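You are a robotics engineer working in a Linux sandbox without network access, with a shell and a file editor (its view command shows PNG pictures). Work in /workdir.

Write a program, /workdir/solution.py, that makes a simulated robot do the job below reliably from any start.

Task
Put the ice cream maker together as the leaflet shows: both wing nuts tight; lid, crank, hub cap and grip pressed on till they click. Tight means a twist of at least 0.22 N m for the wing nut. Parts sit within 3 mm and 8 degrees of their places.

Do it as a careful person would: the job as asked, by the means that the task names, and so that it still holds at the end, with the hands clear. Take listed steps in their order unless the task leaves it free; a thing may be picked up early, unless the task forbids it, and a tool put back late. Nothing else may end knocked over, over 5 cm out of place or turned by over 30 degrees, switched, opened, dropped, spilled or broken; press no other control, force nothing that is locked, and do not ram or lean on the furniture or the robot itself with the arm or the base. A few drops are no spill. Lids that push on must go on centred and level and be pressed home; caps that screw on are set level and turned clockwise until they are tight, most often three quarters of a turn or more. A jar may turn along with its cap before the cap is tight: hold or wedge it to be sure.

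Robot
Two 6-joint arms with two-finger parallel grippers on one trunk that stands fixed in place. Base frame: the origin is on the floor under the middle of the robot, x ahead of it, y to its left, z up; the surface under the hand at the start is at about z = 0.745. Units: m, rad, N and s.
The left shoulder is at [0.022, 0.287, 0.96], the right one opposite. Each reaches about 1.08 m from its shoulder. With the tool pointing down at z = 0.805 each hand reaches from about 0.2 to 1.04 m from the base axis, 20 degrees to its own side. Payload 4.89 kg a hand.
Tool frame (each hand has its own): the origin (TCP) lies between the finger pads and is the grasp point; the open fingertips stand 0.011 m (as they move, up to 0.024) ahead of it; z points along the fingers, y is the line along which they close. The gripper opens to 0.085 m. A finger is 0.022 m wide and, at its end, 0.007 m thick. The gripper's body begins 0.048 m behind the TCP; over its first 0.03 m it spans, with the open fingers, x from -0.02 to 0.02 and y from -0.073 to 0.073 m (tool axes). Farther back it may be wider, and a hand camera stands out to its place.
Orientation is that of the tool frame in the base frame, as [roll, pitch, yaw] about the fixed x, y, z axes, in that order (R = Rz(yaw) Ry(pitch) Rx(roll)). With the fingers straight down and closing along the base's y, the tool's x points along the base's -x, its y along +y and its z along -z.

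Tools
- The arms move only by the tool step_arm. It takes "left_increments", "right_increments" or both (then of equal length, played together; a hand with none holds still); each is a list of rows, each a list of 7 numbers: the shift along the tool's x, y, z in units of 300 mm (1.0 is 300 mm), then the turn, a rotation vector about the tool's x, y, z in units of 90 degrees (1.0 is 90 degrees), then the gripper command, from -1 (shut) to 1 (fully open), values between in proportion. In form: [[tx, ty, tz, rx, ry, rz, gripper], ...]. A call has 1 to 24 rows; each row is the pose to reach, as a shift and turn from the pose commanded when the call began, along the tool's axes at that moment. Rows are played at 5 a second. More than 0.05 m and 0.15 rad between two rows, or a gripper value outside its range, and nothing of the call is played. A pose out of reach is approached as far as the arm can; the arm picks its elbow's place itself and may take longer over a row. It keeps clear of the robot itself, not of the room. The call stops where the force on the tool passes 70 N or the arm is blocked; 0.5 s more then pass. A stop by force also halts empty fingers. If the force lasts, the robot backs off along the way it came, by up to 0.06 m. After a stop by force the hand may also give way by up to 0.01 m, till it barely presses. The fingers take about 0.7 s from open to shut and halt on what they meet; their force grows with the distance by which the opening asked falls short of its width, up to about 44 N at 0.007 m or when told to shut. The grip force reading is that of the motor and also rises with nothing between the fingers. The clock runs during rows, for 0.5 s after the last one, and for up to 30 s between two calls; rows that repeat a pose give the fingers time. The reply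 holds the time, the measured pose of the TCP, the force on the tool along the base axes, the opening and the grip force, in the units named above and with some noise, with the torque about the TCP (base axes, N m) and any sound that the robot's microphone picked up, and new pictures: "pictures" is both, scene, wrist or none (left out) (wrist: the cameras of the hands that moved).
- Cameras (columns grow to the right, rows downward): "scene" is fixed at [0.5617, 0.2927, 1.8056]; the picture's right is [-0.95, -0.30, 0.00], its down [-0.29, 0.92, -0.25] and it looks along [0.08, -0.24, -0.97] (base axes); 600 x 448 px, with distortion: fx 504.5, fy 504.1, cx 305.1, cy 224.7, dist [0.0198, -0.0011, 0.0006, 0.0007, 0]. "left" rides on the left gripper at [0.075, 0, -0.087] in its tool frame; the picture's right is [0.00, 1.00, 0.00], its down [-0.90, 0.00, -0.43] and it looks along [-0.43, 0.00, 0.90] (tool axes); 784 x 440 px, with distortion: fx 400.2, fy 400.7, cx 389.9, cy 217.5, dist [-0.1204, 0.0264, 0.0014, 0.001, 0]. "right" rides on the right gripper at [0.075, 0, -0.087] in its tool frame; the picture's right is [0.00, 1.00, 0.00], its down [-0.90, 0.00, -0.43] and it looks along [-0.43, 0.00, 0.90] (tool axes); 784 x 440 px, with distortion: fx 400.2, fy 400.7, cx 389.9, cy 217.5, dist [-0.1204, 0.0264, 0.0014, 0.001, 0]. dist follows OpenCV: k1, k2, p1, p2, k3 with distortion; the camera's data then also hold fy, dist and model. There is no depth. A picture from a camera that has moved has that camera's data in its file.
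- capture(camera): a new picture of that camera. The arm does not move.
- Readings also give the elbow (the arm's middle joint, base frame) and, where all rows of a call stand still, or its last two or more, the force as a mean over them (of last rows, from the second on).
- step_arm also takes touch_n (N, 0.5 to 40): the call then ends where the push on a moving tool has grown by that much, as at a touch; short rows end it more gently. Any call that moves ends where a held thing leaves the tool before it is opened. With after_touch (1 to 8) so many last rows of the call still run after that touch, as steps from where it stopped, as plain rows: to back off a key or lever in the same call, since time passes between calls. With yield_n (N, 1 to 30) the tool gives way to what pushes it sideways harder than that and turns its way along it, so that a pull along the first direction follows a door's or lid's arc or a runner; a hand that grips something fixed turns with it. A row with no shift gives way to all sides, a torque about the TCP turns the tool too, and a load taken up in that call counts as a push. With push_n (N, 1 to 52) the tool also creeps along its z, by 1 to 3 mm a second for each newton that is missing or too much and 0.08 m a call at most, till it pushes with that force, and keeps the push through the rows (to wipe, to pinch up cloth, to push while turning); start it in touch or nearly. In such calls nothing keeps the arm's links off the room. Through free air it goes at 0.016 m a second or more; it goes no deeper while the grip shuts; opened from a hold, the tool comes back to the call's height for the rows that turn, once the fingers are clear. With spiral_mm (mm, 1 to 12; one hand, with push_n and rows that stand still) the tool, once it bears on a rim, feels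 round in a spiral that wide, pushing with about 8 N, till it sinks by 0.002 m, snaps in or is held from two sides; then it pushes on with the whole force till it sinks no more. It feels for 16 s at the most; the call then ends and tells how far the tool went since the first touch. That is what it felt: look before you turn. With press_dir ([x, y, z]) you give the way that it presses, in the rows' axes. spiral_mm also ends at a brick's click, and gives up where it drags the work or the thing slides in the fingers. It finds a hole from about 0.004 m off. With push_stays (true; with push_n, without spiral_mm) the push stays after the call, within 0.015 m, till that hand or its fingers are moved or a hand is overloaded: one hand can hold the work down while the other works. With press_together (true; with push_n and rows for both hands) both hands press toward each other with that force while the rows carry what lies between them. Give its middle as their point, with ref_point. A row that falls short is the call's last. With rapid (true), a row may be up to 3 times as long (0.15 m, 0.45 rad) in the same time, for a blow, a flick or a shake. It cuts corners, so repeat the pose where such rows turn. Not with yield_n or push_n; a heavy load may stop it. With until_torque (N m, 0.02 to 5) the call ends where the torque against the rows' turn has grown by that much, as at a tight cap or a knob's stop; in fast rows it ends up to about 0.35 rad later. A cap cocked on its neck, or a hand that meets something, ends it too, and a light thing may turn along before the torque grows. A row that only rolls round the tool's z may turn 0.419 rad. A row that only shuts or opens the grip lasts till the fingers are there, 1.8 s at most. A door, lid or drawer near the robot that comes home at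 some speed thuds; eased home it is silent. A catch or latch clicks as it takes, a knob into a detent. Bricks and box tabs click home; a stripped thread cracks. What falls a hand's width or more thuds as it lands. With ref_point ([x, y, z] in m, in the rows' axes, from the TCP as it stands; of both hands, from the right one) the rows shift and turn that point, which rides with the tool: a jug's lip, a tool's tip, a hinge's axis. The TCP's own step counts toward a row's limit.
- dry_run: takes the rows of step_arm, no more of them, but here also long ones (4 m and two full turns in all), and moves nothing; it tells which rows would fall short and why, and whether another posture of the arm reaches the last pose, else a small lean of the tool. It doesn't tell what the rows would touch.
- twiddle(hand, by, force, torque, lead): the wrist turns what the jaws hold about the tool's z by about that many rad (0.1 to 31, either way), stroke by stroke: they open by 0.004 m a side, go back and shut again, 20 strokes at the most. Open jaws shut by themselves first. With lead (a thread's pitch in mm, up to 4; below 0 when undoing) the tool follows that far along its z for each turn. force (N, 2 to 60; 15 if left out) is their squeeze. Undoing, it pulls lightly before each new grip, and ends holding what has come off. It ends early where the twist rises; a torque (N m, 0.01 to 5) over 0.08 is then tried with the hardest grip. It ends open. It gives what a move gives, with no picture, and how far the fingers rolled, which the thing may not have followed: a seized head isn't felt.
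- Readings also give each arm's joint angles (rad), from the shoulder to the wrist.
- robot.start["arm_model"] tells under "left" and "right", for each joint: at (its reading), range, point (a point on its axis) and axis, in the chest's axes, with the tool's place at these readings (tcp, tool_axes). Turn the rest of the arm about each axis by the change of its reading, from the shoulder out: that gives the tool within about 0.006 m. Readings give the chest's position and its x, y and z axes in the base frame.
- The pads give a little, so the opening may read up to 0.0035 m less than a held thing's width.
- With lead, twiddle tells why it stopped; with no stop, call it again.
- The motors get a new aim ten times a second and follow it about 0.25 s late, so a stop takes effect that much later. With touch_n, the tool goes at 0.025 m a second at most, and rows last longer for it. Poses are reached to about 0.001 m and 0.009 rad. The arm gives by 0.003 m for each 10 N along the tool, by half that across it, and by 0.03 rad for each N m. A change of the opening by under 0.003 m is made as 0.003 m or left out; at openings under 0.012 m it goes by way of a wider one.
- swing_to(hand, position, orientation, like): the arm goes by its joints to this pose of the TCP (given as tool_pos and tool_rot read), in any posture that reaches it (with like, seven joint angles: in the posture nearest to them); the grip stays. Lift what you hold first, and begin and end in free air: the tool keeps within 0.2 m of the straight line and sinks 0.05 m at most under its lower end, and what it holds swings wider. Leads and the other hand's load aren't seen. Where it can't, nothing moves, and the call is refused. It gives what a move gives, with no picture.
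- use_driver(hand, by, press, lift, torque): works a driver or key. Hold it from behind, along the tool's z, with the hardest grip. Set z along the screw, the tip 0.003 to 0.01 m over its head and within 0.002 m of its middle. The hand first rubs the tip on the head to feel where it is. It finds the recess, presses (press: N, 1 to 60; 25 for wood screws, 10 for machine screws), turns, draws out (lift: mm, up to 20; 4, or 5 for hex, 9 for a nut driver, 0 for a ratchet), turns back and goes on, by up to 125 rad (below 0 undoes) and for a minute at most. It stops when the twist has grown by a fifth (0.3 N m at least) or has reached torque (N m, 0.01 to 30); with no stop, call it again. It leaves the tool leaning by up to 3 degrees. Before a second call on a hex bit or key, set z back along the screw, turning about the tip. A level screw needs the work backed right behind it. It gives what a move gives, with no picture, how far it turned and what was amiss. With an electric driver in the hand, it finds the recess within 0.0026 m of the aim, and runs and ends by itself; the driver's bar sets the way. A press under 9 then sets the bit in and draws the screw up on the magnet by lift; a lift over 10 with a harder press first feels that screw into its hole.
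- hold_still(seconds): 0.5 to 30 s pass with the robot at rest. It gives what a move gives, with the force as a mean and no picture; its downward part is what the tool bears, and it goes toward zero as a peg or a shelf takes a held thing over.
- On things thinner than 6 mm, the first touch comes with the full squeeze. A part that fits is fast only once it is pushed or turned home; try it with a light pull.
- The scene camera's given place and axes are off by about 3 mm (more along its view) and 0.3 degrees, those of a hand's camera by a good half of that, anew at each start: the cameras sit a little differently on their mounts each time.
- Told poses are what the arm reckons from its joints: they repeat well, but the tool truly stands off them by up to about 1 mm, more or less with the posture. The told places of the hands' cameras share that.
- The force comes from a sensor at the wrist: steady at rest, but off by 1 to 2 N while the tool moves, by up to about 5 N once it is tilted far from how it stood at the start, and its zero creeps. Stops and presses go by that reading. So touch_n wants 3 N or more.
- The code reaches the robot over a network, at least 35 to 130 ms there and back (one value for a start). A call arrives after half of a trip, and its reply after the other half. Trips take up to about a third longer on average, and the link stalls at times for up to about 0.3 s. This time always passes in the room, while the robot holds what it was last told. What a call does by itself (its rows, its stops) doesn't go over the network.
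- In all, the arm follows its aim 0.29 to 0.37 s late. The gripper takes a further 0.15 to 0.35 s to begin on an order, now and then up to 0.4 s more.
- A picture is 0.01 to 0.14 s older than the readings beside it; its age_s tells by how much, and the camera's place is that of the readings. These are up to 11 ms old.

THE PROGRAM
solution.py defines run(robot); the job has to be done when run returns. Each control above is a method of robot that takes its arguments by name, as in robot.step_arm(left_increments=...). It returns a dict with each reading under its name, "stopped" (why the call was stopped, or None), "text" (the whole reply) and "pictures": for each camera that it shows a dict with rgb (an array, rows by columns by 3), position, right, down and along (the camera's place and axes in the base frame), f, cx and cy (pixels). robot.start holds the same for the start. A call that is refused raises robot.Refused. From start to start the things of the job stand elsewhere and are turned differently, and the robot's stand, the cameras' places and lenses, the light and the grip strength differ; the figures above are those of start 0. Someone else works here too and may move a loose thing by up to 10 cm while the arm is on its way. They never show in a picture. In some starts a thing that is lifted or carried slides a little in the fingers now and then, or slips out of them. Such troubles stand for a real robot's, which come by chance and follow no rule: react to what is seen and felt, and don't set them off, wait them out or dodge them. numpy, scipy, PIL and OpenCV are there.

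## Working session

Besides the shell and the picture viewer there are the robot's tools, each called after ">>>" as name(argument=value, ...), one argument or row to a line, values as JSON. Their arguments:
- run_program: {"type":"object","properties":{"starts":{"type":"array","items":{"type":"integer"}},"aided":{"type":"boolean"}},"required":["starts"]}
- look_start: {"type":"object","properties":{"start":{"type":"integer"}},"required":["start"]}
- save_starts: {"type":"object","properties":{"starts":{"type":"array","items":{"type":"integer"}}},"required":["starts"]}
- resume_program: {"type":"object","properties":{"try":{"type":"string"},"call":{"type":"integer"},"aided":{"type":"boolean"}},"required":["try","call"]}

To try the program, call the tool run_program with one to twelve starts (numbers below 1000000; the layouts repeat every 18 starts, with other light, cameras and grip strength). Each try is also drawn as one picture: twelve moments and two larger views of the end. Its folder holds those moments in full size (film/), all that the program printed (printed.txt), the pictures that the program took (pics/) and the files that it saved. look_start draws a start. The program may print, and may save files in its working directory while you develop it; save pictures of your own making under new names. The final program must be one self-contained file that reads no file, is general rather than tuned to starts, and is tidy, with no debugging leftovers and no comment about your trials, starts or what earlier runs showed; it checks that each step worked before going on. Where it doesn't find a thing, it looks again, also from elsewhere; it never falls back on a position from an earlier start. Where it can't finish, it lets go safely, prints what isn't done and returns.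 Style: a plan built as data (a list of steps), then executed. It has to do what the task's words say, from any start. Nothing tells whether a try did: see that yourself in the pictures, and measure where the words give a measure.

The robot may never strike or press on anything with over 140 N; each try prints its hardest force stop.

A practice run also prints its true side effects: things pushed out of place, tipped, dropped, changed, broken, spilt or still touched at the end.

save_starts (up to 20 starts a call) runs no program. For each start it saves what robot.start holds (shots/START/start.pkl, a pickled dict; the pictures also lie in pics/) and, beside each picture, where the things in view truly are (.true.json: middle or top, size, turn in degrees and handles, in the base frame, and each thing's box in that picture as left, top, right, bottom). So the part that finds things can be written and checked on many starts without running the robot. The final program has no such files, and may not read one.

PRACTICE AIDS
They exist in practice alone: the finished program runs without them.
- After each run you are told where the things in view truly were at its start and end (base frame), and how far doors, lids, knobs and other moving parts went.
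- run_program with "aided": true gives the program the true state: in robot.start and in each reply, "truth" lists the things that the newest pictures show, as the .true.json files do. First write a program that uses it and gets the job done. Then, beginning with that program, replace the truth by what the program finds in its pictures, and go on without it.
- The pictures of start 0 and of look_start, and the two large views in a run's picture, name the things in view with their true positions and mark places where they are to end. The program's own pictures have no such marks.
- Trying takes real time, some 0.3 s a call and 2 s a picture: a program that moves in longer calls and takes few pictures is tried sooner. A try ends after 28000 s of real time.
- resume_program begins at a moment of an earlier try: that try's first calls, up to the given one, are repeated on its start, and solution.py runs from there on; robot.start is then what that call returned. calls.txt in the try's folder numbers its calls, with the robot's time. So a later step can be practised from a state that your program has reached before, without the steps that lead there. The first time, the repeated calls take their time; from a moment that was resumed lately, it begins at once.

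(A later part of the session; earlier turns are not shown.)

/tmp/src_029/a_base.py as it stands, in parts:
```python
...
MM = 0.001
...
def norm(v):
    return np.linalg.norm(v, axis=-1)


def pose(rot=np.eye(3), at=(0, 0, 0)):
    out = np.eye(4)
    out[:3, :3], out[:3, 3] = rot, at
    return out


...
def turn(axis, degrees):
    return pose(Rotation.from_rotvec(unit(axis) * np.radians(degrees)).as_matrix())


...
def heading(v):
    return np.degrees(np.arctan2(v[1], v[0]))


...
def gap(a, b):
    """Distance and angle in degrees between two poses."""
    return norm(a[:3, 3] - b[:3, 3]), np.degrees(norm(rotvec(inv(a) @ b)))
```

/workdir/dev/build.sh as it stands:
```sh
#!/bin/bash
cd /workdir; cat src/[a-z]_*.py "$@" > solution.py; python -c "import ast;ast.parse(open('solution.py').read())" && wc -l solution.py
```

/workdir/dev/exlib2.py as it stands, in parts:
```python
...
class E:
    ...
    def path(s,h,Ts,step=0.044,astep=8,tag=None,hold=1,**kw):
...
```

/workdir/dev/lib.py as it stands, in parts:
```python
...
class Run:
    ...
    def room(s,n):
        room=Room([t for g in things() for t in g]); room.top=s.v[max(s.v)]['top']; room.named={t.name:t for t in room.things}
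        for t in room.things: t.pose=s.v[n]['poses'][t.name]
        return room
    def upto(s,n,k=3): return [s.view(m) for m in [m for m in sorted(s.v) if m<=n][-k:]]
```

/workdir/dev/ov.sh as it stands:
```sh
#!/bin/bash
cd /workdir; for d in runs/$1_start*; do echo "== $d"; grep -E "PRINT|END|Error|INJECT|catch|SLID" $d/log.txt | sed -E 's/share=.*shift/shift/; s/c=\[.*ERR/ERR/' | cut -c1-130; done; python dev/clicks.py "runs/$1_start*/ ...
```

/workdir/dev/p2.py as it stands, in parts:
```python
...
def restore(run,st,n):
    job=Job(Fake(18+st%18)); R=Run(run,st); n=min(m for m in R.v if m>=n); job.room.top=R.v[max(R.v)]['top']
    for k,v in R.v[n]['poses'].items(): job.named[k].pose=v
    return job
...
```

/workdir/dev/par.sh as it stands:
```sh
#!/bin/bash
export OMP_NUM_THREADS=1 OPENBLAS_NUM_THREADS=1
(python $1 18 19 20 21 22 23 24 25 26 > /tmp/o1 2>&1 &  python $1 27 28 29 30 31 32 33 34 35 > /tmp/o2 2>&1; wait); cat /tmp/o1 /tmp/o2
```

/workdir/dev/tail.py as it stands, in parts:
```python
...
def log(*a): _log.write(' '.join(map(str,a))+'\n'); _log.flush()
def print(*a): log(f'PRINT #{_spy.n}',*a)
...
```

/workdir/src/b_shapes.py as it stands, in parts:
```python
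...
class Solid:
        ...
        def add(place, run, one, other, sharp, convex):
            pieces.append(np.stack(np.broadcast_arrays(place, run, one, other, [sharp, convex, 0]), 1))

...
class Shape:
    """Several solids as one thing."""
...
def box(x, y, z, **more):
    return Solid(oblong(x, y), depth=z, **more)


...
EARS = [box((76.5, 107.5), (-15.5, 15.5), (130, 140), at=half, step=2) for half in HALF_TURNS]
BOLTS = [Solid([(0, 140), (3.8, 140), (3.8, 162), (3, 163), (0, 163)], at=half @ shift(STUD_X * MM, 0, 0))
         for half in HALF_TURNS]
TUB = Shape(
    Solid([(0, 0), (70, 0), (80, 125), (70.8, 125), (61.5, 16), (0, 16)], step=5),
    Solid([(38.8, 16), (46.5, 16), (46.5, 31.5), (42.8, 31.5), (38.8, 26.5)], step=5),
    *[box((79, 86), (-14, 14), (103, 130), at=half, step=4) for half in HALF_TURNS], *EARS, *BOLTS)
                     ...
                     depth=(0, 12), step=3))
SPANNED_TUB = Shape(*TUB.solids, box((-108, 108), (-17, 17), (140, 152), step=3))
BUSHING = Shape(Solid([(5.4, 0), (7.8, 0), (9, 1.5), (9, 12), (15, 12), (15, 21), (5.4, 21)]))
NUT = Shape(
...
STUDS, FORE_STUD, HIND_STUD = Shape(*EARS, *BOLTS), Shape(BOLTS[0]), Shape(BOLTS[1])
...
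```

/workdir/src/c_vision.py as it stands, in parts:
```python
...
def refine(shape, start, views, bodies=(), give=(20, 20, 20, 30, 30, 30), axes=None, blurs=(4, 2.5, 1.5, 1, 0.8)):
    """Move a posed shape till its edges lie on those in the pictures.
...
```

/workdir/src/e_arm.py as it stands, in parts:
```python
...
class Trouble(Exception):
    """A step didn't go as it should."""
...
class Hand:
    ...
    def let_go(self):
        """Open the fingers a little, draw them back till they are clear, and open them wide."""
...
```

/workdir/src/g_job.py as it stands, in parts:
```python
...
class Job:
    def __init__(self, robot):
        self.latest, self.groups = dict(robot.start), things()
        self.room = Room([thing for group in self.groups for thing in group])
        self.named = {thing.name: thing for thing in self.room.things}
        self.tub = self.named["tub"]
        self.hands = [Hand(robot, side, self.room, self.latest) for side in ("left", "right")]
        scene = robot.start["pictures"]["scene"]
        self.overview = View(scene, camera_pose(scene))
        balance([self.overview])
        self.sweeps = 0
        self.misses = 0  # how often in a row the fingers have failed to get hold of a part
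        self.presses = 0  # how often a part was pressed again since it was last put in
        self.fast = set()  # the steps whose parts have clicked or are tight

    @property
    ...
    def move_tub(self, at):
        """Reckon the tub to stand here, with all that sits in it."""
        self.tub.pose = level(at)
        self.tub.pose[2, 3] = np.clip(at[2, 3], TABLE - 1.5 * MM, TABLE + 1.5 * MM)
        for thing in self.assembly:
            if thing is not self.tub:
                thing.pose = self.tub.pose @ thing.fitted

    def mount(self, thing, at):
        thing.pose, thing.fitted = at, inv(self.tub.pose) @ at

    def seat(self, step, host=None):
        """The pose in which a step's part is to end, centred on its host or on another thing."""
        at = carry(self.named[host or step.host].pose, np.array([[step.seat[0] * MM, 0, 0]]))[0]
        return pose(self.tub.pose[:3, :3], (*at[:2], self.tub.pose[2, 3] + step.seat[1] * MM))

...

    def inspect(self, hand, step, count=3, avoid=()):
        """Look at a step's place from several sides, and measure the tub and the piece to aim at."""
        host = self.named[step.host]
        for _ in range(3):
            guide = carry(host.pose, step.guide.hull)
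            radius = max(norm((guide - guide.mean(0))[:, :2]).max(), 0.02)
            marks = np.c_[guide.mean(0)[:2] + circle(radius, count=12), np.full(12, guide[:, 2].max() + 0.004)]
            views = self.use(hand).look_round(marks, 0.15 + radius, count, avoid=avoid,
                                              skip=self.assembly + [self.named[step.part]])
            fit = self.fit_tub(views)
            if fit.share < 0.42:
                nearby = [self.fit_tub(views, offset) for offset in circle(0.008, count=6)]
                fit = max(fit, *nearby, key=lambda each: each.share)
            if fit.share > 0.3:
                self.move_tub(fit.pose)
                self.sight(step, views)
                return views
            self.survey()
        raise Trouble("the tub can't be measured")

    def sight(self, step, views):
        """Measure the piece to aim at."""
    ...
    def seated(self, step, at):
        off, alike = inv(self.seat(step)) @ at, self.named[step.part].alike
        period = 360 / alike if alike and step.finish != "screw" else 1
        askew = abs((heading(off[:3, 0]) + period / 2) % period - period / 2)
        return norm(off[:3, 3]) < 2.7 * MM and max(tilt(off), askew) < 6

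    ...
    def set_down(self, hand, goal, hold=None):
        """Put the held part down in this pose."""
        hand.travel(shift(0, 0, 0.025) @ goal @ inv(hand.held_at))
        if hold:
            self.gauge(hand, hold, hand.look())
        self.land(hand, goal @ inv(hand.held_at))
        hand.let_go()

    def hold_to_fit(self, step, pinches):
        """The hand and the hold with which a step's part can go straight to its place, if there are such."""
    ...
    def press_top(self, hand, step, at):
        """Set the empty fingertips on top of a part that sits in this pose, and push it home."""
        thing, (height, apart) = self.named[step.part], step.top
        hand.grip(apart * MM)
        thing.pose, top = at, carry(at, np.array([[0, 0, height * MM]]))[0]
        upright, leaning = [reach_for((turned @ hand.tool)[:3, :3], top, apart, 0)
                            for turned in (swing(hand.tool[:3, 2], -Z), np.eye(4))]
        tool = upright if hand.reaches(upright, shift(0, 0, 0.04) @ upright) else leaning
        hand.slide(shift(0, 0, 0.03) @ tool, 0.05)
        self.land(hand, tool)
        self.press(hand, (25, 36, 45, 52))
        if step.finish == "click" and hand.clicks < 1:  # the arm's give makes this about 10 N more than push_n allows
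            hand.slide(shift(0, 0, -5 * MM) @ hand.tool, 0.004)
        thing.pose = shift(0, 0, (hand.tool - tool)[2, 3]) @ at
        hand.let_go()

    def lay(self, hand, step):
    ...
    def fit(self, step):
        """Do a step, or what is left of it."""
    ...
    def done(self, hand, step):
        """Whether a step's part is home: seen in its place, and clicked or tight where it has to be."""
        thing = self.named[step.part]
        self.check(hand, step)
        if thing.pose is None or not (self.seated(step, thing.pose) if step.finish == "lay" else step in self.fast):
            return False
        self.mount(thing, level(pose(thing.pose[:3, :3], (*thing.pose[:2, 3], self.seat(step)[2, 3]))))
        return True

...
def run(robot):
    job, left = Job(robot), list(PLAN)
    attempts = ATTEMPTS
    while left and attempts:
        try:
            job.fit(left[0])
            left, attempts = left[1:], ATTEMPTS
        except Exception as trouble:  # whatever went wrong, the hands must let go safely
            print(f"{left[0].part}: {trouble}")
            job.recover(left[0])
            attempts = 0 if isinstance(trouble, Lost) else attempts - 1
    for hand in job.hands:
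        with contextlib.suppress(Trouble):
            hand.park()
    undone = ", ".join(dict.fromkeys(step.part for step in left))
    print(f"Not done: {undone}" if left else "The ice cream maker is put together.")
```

```bash
cd /workdir; for f in runs/02[89]_*/log.txt runs/03*/log.txt; do awk '/^STEP first/,/^STEP crank/' $f | grep finished | sed -E 's/.*h=([-0-9.]+).*/\1/'; done | sort -n | tr '\n' ' '; cat > /tmp/ed.py <<'E'
def sub(f,a,b):
    s=open('src/'+f).read(); assert s.count(a)==1,(f,a,s.count(a)); open('src/'+f,'w').write(s.replace(a,b))
B,G='b_shapes.py','g_job.py'
sub(B,'''SPANNED_TUB = Shape(*TUB.solids, box((-108, 108), (-17, 17), (140, 152), step=3))
''','''SPAN = box((-108, 108), (-17, 17), (140, 152), step=3)
SPANNED_TUB, SPANNED_STUDS = Shape(*TUB.solids, SPAN), Shape(*EARS, *BOLTS, SPAN)
''')
sub(G,'''    def inspect(self, hand, step, count=3, avoid=()):
''','''    def turn_tub(self, views):
        """See by its ears whether the tub has turned; the rest of it is round."""
        shape = STUDS if self.named["bridge"].fitted is None else SPANNED_STUDS
        give, bodies = (1, 1, 0.003, 0.003, 0.003, 2), self.room.bodies()
        straight = refine(shape, self.tub.pose, views, bodies, give)
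        if straight.share < 0.35:
            best = max((refine(shape, self.tub.pose @ turn(Z, by), views, bodies, give) for by in range(-15, 16, 3)),
                       key=lambda fit: fit.share)
            if best.share > max(0.35, straight.share + 0.15):
                self.move_tub(best.pose)

    def inspect(self, hand, step, count=3, avoid=()):
''')
sub(G,'''                self.move_tub(fit.pose)
                self.sight(step, views)
''','''                self.move_tub(fit.pose)
                self.turn_tub(views)
                self.sight(step, views)
''')
sub(G,'''        self.fast = set()  # the steps whose parts have clicked or are tight
''','''        self.fast = {}  # the steps whose parts have clicked or are tight, with words that tell so
''')
sub(G,'''        if step.finish == "click" and hand.clicks < 1:
            raise Trouble(f"the {step.part} didn't click")
        if step.finish != "lay":
            self.fast.add(step)
''','''        if step.finish == "click":
            if hand.clicks < 1:
                raise Trouble(f"the {step.part} didn't click")
            self.fast[step] = "clicked home"
''')
sub(G,'''                hand.let_go()
                return
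            height = max''','''                self.fast[step] = f"tight at {hand.resistance:.2f} N m"
                hand.let_go()
                return
            height = max''')
sub(G,'''        if thing.pose is None or not (self.seated(step, thing.pose) if step.finish == "lay" else step in self.fast):
            return False
''','''        if thing.pose is None or (thing.pose - self.seat(step))[2, 3] > 4.5 * MM:
            self.fast.pop(step, None)
            return False
        if not (self.seated(step, thing.pose) if step.finish == "lay" else step in self.fast):
            return False
''')
sub(G,'''            job.fit(left[0])
''','''            job.fit(left[0])
            print(f"{left[0].part}: {job.fast.get(left[0], 'in its place')}")
''')
E
python /tmp/ed.py; dev/build.sh; cd dev; cat > t6.py <<'E'
"""turn_tub on logged views: as they were, and with the tub's yaw put off"""
from p2 import *
import re,time
for run,st in eval(sys.argv[1]):
    R=Run(run,st); L=open(R.dir+'/log.txt').read().split('\n'); out=[]; step=None
    for l in L:
        if l.startswith('STEP'): step=l[5:].split(' t=')[0]
        m=re.match(r' sight #(\d+).*seen=\[(.*?)\]',l)
        if not m: continue
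        n=int(m[1]); k=len(m[2].split()); nxt=[q for q in sorted(R.v) if q>n]
        if not nxt: continue
        job=restore(run,st,nxt[0]); views=R.upto(n,k)
        for t in job.room.things:
            if t.loose and t.pose is not None and norm((t.pose-job.tub.pose)[:2,3])<0.1 and t.pose[2,3]>0.757: job.mount(t,t.pose)
        true=[q['yaw'] for q in R.v[n]['truth'] if 'tub' in q['name']]
        p0=job.tub.pose; res=[]
        for off in (0,5,-9):
            job.move_tub(p0@turn(Z,off)); job.turn_tub(views)
            res.append(round(float((heading(job.tub.pose[:3,0])-heading(p0[:3,0])+180)%360-180),1))
        out.append(f"{step.split()[0][:4]}{res}".replace(' ',''))
    print(st,' '.join(out),flush=True)
E
(OMP_NUM_THREADS=1 python t6.py "[(29,157),(31,144)]" > /tmp/a1 2>&1 & OMP_NUM_THREADS=1 python t6.py "[(31,154),(31,161)]" > /tmp/a2 2>&1; wait); echo; cat /tmp/a1 /tmp/a2
```

```text
-1.0 -0.8 -0.6 -0.6 -0.4 -0.3 -0.3 -0.2 -0.2 -0.1 -0.1 -0.1 -0.0 -0.0 0.0 0.0 0.1 0.1 0.1 0.1 0.2 0.2 0.2 0.2 0.2 0.3 0.3 0.3 0.3 0.3 0.4 0.4 0.4 0.4 0.4 0.4 0.4 0.4 0.5 0.5 0.5 0.5 0.6 0.6 0.7 0.7 0.9 1.3 2219 solution.py

157 can[0.0,5.0,0.1] can[0.0,5.0,0.0] dash[0.0,-0.3,-0.3] dash[0.0,-0.3,0.0] lid[0.0,-0.1,-0.1] lid[0.0,5.0,-0.1] brid[0.0,5.0,0.0] brid[0.0,5.0,0.0] brid[0.0,5.0,0.0] brid[0.0,5.0,-9.0] bush[0.0,5.0,-0.0] bush[0.0,5.0,-0.0] firs[0.0,5.0,-0.2] firs[0.0,-2.8,-3.0] firs[0.0,-3.1,-3.0] seco[0.0,-0.0,-0.2] seco[0.0,0.1,0.0] cran[0.0,5.0,0.0] cran[0.0,0.2,0.0] hub[0.0,0.1,-0.2] hub[0.0,0.2,-0.0] grip[0.0,5.0,0.2] grip[0.0,-0.0,-0.2]
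144 can[0.0,5.0,0.0] can[0.0,5.0,0.1] can[0.0,5.0,0.0] dash[0.0,-0.3,-0.2] dash[0.0,-0.2,-1.1] lid[0.0,5.0,0.1] lid[0.0,5.0,0.0] brid[0.0,5.0,0.0] brid[0.0,5.0,-9.0] bush[0.0,5.0,-0.0] bush[0.0,5.0,-0.0] brid[0.0,5.0,0.1] firs[0.0,5.0,-0.1] firs[0.0,-0.0,-0.1] seco[0.0,5.0,0.1] seco[0.0,5.0,0.1] seco[0.0,5.0,0.2] cran[0.0,5.0,0.0] cran[0.0,5.0,-0.1] hub[0.0,5.0,-0.1] hub[0.0,5.0,-0.0] grip[0.0,5.0,-0.1]
154 can[0.0,5.0,-0.0] can[0.0,5.0,0.0] dash[0.0,0.0,0.0] dash[0.0,0.0,0.0] lid[0.0,-0.1,0.0] lid[0.0,-0.0,-0.1] brid[0.0,5.0,0.1] brid[0.0,5.0,0.6] bush[0.0,5.0,0.3] bush[0.0,5.0,0.1] brid[0.0,5.0,0.2] firs[0.0,5.0,0.4] firs[0.0,5.0,0.3] seco[0.0,5.0,0.3] seco[0.0,5.0,0.2] cran[0.0,5.0,0.4] cran[0.0,5.0,0.4] hub[0.0,5.0,0.5] hub[0.0,5.0,0.6] grip[0.0,5.0,0.4]
161 can[0.0,5.0,-0.0] can[0.0,5.0,0.0] can[0.0,5.0,-0.1] dash[0.0,0.1,0.2] dash[0.0,0.1,0.1] lid[0.0,-0.1,-0.0] lid[0.0,-0.0,0.0] brid[0.0,5.0,0.1] brid[0.0,5.0,0.1] brid[0.0,5.0,-0.2] bush[0.0,-0.3,-0.3] bush[0.0,5.0,-0.1] brid[0.0,5.0,-0.0] firs[0.0,0.1,0.1] firs[0.0,0.2,0.2] seco[0.0,-0.1,-0.0] seco[0.0,5.0,-0.3] cran[0.0,5.0,0.1] cran[0.0,-0.0,0.0] hub[0.0,0.2,0.2] hub[0.0,5.0,0.4] grip[0.0,5.0,0.0]
```

```bash
cd /workdir; python - <<'E'
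s=open('src/g_job.py').read(); a=s.index('        give, bodies = (1, 1, 0.003'); b=s.index('    def inspect(self')
s=s[:a]+'''        fits = [refine(shape, self.tub.pose @ turn(Z, by), views, self.room.bodies(), (1, 1, 0.003, 0.003, 0.003, 2))
                for by in (0, 4, -4, 8, -8, 13, -13)]
        best = max(fits, key=lambda fit: fit.share + 0.1 * (fit is fits[0]))
        if best.share > 0.35 and gap(best.pose, self.tub.pose)[1] > 1:
            self.move_tub(pose(best.pose[:3, :3], self.tub.pose[:3, 3]))

'''+s[b:]
open('src/g_job.py','w').write(s)
E
dev/build.sh; cd dev; (OMP_NUM_THREADS=1 python t6.py "[(29,157),(31,144),(31,146)]" > /tmp/a1 2>&1 & OMP_NUM_THREADS=1 python t6.py "[(31,154),(31,161),(29,151)]" > /tmp/a2 2>&1; wait); cat /tmp/a1 /tmp/a2 | python -c "
import sys,re
for l in sys.stdin:
    it=re.findall(r'(\w+)\[(.*?)\]',l); print(l.split()[0],len(it),[(a,b) for a,b in it if max(abs(float(x)) for x in b.split(','))>0.8])"
```

```text
2217 solution.py
157 23 [('firs', '-2.9,-2.8,-3.0'), ('firs', '-3.1,-3.1,-3.0')]
144 22 [('dash', '0.0,-0.3,-1.2'), ('dash', '0.0,-0.2,1.0')]
146 20 []
154 20 []
161 22 []
151 23 []
```

```bash
cd /workdir; dev/par.sh dev/p1.py > /tmp/p1b.txt; grep -E '!!|Error|Trace' /tmp/p1b.txt; diff <(sed -E 's/ [0-9]+s / /' /tmp/p1.txt) <(sed -E 's/ [0-9]+s / /' /tmp/p1b.txt) && echo same; dev/build.sh; awk 'length>120' solution.py; md5sum solution.py; grep -nE "open\(|pickle|truth|import os|TODO|debug" solution.py
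```

```text
same
2217 solution.py
d75a95548e71c3fd81e6fd712b8ec2c0  solution.py
```

>>> run_program(
  starts=[2016,2017,2019,2021,2023,2025,2027],
)

```text
start 2016: the program ran to its end; ended at 1257 s after 660 calls; force stops 0; side effects: none; picture: runs/032_start2016/film.png
truly, at the start (base frame, m): ice cream maker tub middle [0.7, 0.015, 0.826], turned 178.0 degrees; cream can middle [0.854, 0.365, 0.807], turned 26.0 degrees; dasher middle [0.78, 0.175, 0.841], turned 124.0 degrees; freezer bridge middle [0.816, -0.248, 0.766], turned 168.0 degrees; shaft bushing middle [0.638, 0.221, 0.765], turned -131.0 degrees; cream can lid middle [0.639, 0.345, 0.767], turned 5.0 degrees; wing nut middle [0.753, -0.146, 0.765], turned -55.0 degrees; wing nut middle [0.592, -0.146, 0.765], turned 120.0 degrees; freezer crank middle [0.574, -0.219, 0.763], turned -14.0 degrees; hub cap middle [0.589, -0.352, 0.764], turned -22.0 degrees; crank grip middle [0.653, -0.323, 0.768], turned -130.0 degrees; second ice cream maker parts board middle [0.716, -0.275, 0.759], turned -91.0 degrees; first ice cream maker parts board middle [0.741, 0.28, 0.756], turned -90.0 degrees
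truly, at the end (base frame, m): ice cream maker tub middle [0.701, 0.015, 0.826], turned 176.0 degrees; cream can middle [0.702, 0.015, 0.813], turned 11.0 degrees; dasher middle [0.702, 0.015, 0.851], turned 178.0 degrees; freezer bridge middle [0.701, 0.015, 0.891], turned 176.0 degrees; shaft bushing middle [0.701, 0.015, 0.895], turned -150.0 degrees; cream can lid middle [0.702, 0.015, 0.87], turned -18.0 degrees; wing nut middle [0.607, 0.021, 0.907], turned -172.0 degrees; wing nut middle [0.795, 0.008, 0.907], turned -169.0 degrees; freezer crank middle [0.67, 0.019, 0.929], turned 174.0 degrees; hub cap middle [0.702, 0.015, 0.937], turned 15.0 degrees; crank grip middle [0.636, 0.023, 0.953], turned 0.0 degrees
can: in its place
dasher: in its place
lid: clicked home
bridge: in its place
bushing: in its place
bridge: in its place
first wing nut: tight at 0.42 N m
second wing nut: tight at 0.43 N m
crank: clicked home
hub cap: clicked home
grip: clicked home
The ice cream maker is put together.

start 2017: the program ran to its end; ended at 1427 s after 747 calls; force stops 0; side effects: none; picture: runs/032_start2017/film.png
truly, at the start (base frame, m): ice cream maker tub middle [0.72, 0.148, 0.826], turned -30.0 degrees; cream can middle [0.817, 0.509, 0.807], turned 69.0 degrees; dasher middle [0.886, 0.375, 0.841], turned -152.0 degrees; freezer bridge middle [0.87, -0.14, 0.769], turned -90.0 degrees; shaft bushing middle [0.711, 0.371, 0.765], turned -30.0 degrees; cream can lid middle [0.629, 0.569, 0.765], turned 26.0 degrees; wing nut middle [0.751, -0.019, 0.765], turned 168.0 degrees; wing nut middle [0.748, -0.112, 0.765], turned -177.0 degrees; freezer crank middle [0.69, -0.088, 0.777], turned -90.0 degrees; hub cap middle [0.726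, -0.166, 0.764], turned 85.0 degrees; crank grip middle [0.736, -0.325, 0.758], turned -133.0 degrees; first ice cream maker parts board middle [0.767, 0.46, 0.756], turned -95.0 degrees; second ice cream maker parts board middle [0.77, -0.14, 0.759], turned -90.0 degrees
truly, at the end (base frame, m): ice cream maker tub middle [0.718, 0.148, 0.826], turned -31.0 degrees; cream can middle [0.718, 0.148, 0.813], turned 46.0 degrees; freezer bridge middle [0.718, 0.147, 0.891], turned 149.0 degrees; shaft bushing middle [0.718, 0.148, 0.896], turned -46.0 degrees; cream can lid middle [0.718, 0.148, 0.87], turned -16.0 degrees; wing nut middle [0.799, 0.099, 0.907], turned 151.0 degrees; wing nut middle [0.638, 0.196, 0.907], turned -151.0 degrees; freezer crank middle [0.746, 0.133, 0.929], turned -30.0 degrees; hub cap middle [0.718, 0.148, 0.937], turned 94.0 degrees; crank grip middle [0.775, 0.116, 0.953], turned -171.0 degrees; first ice cream maker parts board middle [0.767, 0.46, 0.756], turned -95.0 degrees
can: in its place
dasher: in its place
lid: the lid slipped out of the fingers
lid: clicked home
bridge: in its place
bushing: in its place
bridge: in its place
first wing nut: tight at 0.38 N m
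second wing nut: tight at 0.40 N m
crank: clicked home
hub cap: the hub cap slipped out of the fingers
hub cap: clicked home
grip: clicked home
The ice cream maker is put together.

start 2019: the program ran to its end; ended at 1174 s after 634 calls; force stops 0; side effects: none; picture: runs/032_start2019/film.png
truly, at the start (base frame, m): ice cream maker tub middle [0.69, -0.05, 0.826], turned -90.0 degrees; cream can middle [0.687, 0.374, 0.805], turned -8.0 degrees; dasher middle [0.803, 0.122, 0.841], turned -126.0 degrees; freezer bridge middle [0.776, -0.331, 0.767], turned -107.0 degrees; shaft bushing middle [0.555, 0.104, 0.765], turned -29.0 degrees; cream can lid middle [0.578, 0.317, 0.767], turned 97.0 degrees; wing nut middle [0.557, -0.323, 0.765], turned -175.0 degrees; wing nut middle [0.603, -0.353, 0.765], turned -84.0 degrees; freezer crank middle [0.555, -0.211, 0.764], turned -96.0 degrees; hub cap middle [0.653, -0.47, 0.764], turned -77.0 degrees; crank grip middle [0.555, -0.382, 0.768], turned 169.0 degrees; second ice cream maker parts board middle [0.644, -0.338, 0.759], turned -92.0 degrees; first ice cream maker parts board middle [0.665, 0.22, 0.756], turned -89.0 degrees
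truly, at the end (base frame, m): ice cream maker tub middle [0.691, -0.05, 0.826], turned -91.0 degrees; cream can middle [0.691, -0.05, 0.813], turned -57.0 degrees; dasher middle [0.692, -0.049, 0.851], turned -90.0 degrees; freezer bridge middle [0.691, -0.05, 0.891], turned -91.0 degrees; shaft bushing middle [0.692, -0.05, 0.895], turned -39.0 degrees; cream can lid middle [0.691, -0.05, 0.87], turned 57.0 degrees; wing nut middle [0.692, 0.044, 0.907], turned -168.0 degrees; wing nut middle [0.689, -0.144, 0.907], turned 0.0 degrees; freezer crank middle [0.691, -0.081, 0.929], turned -91.0 degrees; hub cap middle [0.692, -0.049, 0.937], turned -46.0 degrees; crank grip middle [0.691, -0.115, 0.953], turned 61.0 degrees; second ice cream maker parts board middle [0.644, -0.338, 0.759], turned -92.0 degrees
can: in its place
dasher: in its place
lid: clicked home
bridge: in its place
bushing: in its place
bridge: in its place
first wing nut: tight at 0.38 N m
second wing nut: tight at 0.48 N m
crank: clicked home
hub cap: clicked home
grip: clicked home
The ice cream maker is put together.

start 2021: the program ran to its end; ended at 1246 s after 629 calls; force stops 0; side effects: none; picture: runs/032_start2021/film.png
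truly, at the start (base frame, m): ice cream maker tub middle [0.697, 0.095, 0.826], turned 170.0 degrees; cream can middle [0.784, 0.5, 0.807], turned -4.0 degrees; dasher middle [0.789, 0.321, 0.841], turned 44.0 degrees; freezer bridge middle [0.82, -0.19, 0.769], turned -90.0 degrees; shaft bushing middle [0.664, 0.354, 0.765], turned -113.0 degrees; cream can lid middle [0.628, 0.529, 0.767], turned 21.0 degrees; wing nut middle [0.701, -0.138, 0.765], turned 170.0 degrees; wing nut middle [0.776, -0.061, 0.765], turned -85.0 degrees; freezer crank middle [0.64, -0.138, 0.777], turned -90.0 degrees; hub cap middle [0.59, -0.284, 0.764], turned -2.0 degrees; crank grip middle [0.77, -0.383, 0.758], turned 136.0 degrees; first ice cream maker parts board middle [0.696, 0.411, 0.756], turned -90.0 degrees; second ice cream maker parts board middle [0.72, -0.19, 0.759], turned -90.0 degrees
truly, at the end (base frame, m): ice cream maker tub middle [0.7, 0.092, 0.826], turned 169.0 degrees; cream can middle [0.701, 0.093, 0.813], turned -35.0 degrees; dasher middle [0.701, 0.092, 0.851], turned -4.0 degrees; freezer bridge middle [0.7, 0.092, 0.891], turned 169.0 degrees; shaft bushing middle [0.7, 0.092, 0.895], turned -121.0 degrees; cream can lid middle [0.701, 0.093, 0.871], turned -13.0 degrees; wing nut middle [0.792, 0.074, 0.907], turned -176.0 degrees; wing nut middle [0.607, 0.109, 0.907], turned -159.0 degrees; freezer crank middle [0.67, 0.098, 0.929], turned 169.0 degrees; hub cap middle [0.701, 0.092, 0.937], turned 29.0 degrees; crank grip middle [0.636, 0.104, 0.953], turned 96.0 degrees; first ice cream maker parts board middle [0.696, 0.411, 0.756], turned -90.0 degrees
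can: in its place
dasher: in its place
lid: clicked home
bridge: in its place
bushing: in its place
bridge: in its place
first wing nut: tight at 0.35 N m
second wing nut: tight at 0.42 N m
crank: clicked home
hub cap: clicked home
grip: clicked home
The ice cream maker is put together.

start 2023: the program ran to its end; ended at 1459 s after 778 calls; force stops 0; side effects: none; picture: runs/032_start2023/film.png
truly, at the start (base frame, m): ice cream maker tub middle [0.72, -0.004, 0.826], turned 6.0 degrees; cream can middle [0.821, 0.309, 0.807], turned 70.0 degrees; dasher middle [0.735, 0.208, 0.841], turned -6.0 degrees; freezer bridge middle [0.837, -0.278, 0.769], turned -85.0 degrees; shaft bushing middle [0.622, 0.102, 0.755], turned 100.0 degrees; cream can lid middle [0.629, 0.294, 0.767], turned 45.0 degrees; wing nut middle [0.664, -0.185, 0.765], turned -24.0 degrees; wing nut middle [0.584, -0.272, 0.759], turned 24.0 degrees; freezer crank middle [0.574, -0.162, 0.757], turned -94.0 degrees; hub cap middle [0.778, -0.399, 0.764], turned -142.0 degrees; crank grip middle [0.724, -0.448, 0.758], turned 24.0 degrees; first ice cream maker parts board middle [0.704, 0.276, 0.756], turned -96.0 degrees; second ice cream maker parts board middle [0.738, -0.287, 0.759], turned -85.0 degrees
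truly, at the end (base frame, m): ice cream maker tub middle [0.719, -0.006, 0.826], turned 3.0 degrees; cream can middle [0.719, -0.006, 0.813], turned 45.0 degrees; dasher middle [0.719, -0.007, 0.851], turned 4.0 degrees; freezer bridge middle [0.719, -0.007, 0.891], turned 4.0 degrees; shaft bushing middle [0.719, -0.007, 0.895], turned -39.0 degrees; cream can lid middle [0.719, -0.006, 0.87], turned 11.0 degrees; wing nut middle [0.813, -0.001, 0.907], turned -175.0 degrees; wing nut middle [0.625, -0.012, 0.907], turned 3.0 degrees; freezer crank middle [0.75, -0.004, 0.929], turned 5.0 degrees; hub cap middle [0.719, -0.007, 0.937], turned -109.0 degrees; crank grip middle [0.784, -0.001, 0.953], turned -175.0 degrees
truly, parts that move: brown carton right bottom flap turns from 90 (shut) to 0 (open) degrees: -0 at the start, -0 to -0 on the way, -0 at the end; brown carton back bottom flap turns from 90 (shut) to 0 (open) degrees: 0 at the start, 0 to 0 on the way, 0 at the end; brown carton back wall turns from 90 (shut) to 0 (open) degrees: 178 at the start, 178 to 178 on the way, 178 at the end
can: in its place
dasher: in its place
lid: the lid slipped out of the fingers
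lid: clicked home
bridge: in its place
bushing: in its place
bridge: in its place
first wing nut: tight at 0.36 N m
second wing nut: tight at 0.39 N m
crank: clicked home
hub cap: clicked home
grip: clicked home
The ice cream maker is put together.

start 2025: the program ran to its end; ended at 1472 s after 729 calls; force stops 0; side effects: none; picture: runs/032_start2025/film.png
truly, at the start (base frame, m): ice cream maker tub middle [0.74, 0.133, 0.826], turned 169.0 degrees; cream can middle [0.794, 0.467, 0.807], turned 33.0 degrees; dasher middle [1.042, 0.349, 0.764], turned -91.0 degrees; freezer bridge middle [0.926, -0.024, 0.756], turned 91.0 degrees; shaft bushing middle [0.753, 0.343, 0.765], turned 1.0 degrees; cream can lid middle [0.651, 0.496, 0.767], turned -166.0 degrees; wing nut middle [0.722, -0.009, 0.765], turned 3.0 degrees; wing nut middle [0.753, -0.129, 0.765], turned -93.0 degrees; freezer crank middle [0.632, -0.067, 0.763], turned -31.0 degrees; hub cap middle [0.745, -0.22, 0.764], turned 44.0 degrees; crank grip middle [0.854, -0.301, 0.758], turned -83.0 degrees; first ice cream maker parts board middle [0.769, 0.409, 0.756], turned -87.0 degrees; second ice cream maker parts board middle [0.77, -0.14, 0.759], turned -90.0 degrees
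truly, at the end (base frame, m): ice cream maker tub middle [0.74, 0.133, 0.826], turned 168.0 degrees; cream can middle [0.74, 0.133, 0.813], turned 13.0 degrees; freezer bridge middle [0.739, 0.133, 0.891], turned 168.0 degrees; shaft bushing middle [0.74, 0.133, 0.895], turned -17.0 degrees; cream can lid middle [0.74, 0.133, 0.87], turned 146.0 degrees; wing nut middle [0.832, 0.114, 0.907], turned 141.0 degrees; wing nut middle [0.648, 0.153, 0.907], turned -163.0 degrees; freezer crank middle [0.708, 0.139, 0.929], turned 169.0 degrees; hub cap middle [0.74, 0.133, 0.937], turned 120.0 degrees; crank grip middle [0.675, 0.145, 0.953], turned -16.0 degrees; first ice cream maker parts board middle [0.769, 0.409, 0.756], turned -87.0 degrees
can: in its place
dasher: in its place
lid: clicked home
bridge: in its place
bushing: in its place
bridge: in its place
first wing nut: tight at 0.35 N m
second wing nut: tight at 0.39 N m
crank: clicked home
hub cap: clicked home
grip: clicked home
The ice cream maker is put together.

start 2027: the program ran to its end; ended at 1367 s after 709 calls; force stops 0; side effects: none; picture: runs/032_start2027/film.png
truly, at the start (base frame, m): ice cream maker tub middle [0.768, 0.031, 0.826], turned -98.0 degrees; cream can middle [0.898, 0.399, 0.807], turned -53.0 degrees; dasher middle [0.907, 0.266, 0.841], turned -144.0 degrees; freezer bridge middle [0.928, -0.219, 0.757], turned -84.0 degrees; shaft bushing middle [0.656, 0.223, 0.755], turned -113.0 degrees; cream can lid middle [0.715, 0.439, 0.767], turned -126.0 degrees; wing nut middle [0.784, -0.259, 0.765], turned -131.0 degrees; wing nut middle [0.754, -0.211, 0.765], turned -178.0 degrees; freezer crank middle [0.625, -0.116, 0.763], turned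 -97.0 degrees; hub cap middle [0.626, -0.387, 0.754], turned -147.0 degrees; crank grip middle [0.695, -0.353, 0.768], turned -5.0 degrees; second ice cream maker parts board middle [0.77, -0.24, 0.759], turned -90.0 degrees
truly, at the end (base frame, m): ice cream maker tub middle [0.768, 0.031, 0.826], turned -99.0 degrees; cream can middle [0.769, 0.032, 0.813], turned -78.0 degrees; dasher middle [0.769, 0.031, 0.851], turned -97.0 degrees; freezer bridge middle [0.769, 0.031, 0.891], turned 81.0 degrees; shaft bushing middle [0.769, 0.031, 0.895], turned -131.0 degrees; cream can lid middle [0.769, 0.032, 0.87], turned -157.0 degrees; wing nut middle [0.783, 0.124, 0.907], turned -24.0 degrees; wing nut middle [0.753, -0.062, 0.907], turned -174.0 degrees; freezer crank middle [0.765, 0.0, 0.929], turned -97.0 degrees; hub cap middle [0.769, 0.031, 0.937], turned -163.0 degrees; crank grip middle [0.761, -0.034, 0.953], turned -134.0 degrees
truly, parts that move: brown carton right bottom flap turns from 90 (shut) to 0 (open) degrees: -0 at the start, -0 to -0 on the way, -0 at the end; brown carton back bottom flap turns from 90 (shut) to 0 (open) degrees: 0 at the start, 0 to 0 on the way, 0 at the end
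can: in its place
dasher: in its place
lid: clicked home
bridge: the bridge has moved
bridge: in its place
bushing: in its place
bridge: in its place
first wing nut: tight at 0.38 N m
second wing nut: tight at 0.38 N m
crank: clicked home
hub cap: clicked home
grip: clicked home
The ice cream maker is put together.
```

```bash
cd /workdir; md5sum solution.py; cat > dev/last.py <<'E'
"""the last close-up of each try of a run, side by side"""
import sys,glob,os,cv2,numpy as np
ims=[]
for d in sorted(glob.glob(f'/workdir/runs/{sys.argv[1]}_start*')):
    fs=sorted([f for f in glob.glob(d+'/pics/*.png') if 'scene' not in f],key=lambda f:int(os.path.basename(f).split('_')[0]))
    im=cv2.resize(cv2.imread(fs[-1]),(523,293),interpolation=cv2.INTER_AREA); cv2.putText(im,d.split('start')[-1],(6,22),0,0.7,(0,255,255),2); ims.append(im)
while len(ims)%3: ims.append(0*ims[0])
cv2.imwrite('/workdir/v/last.png',np.vstack([np.hstack(ims[i:i+3]) for i in range(0,len(ims),3)]))
E
python dev/last.py 032
```

```text
d75a95548e71c3fd81e6fd712b8ec2c0  solution.py
```

View /workdir/v/last.png

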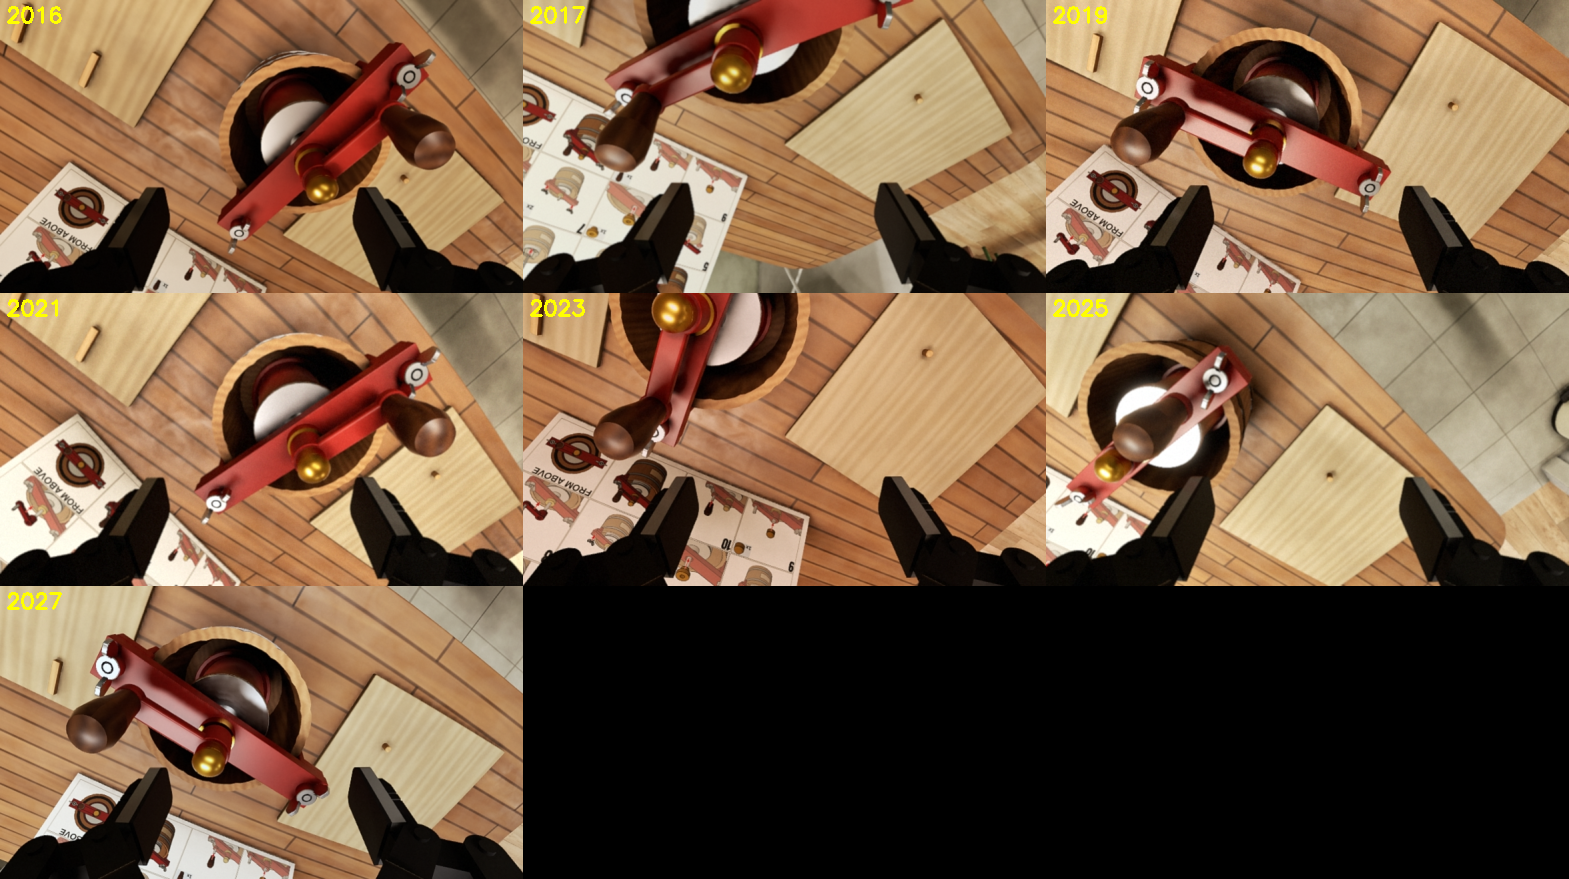

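```bash
cd /workdir && md5sum solution.py && wc -l solution.py && ls
```

```text
d75a95548e71c3fd81e6fd712b8ec2c0  solution.py
2217 solution.py
data
dev
montage.py
pics
runs
shots
solution.py
src
start0
v
```

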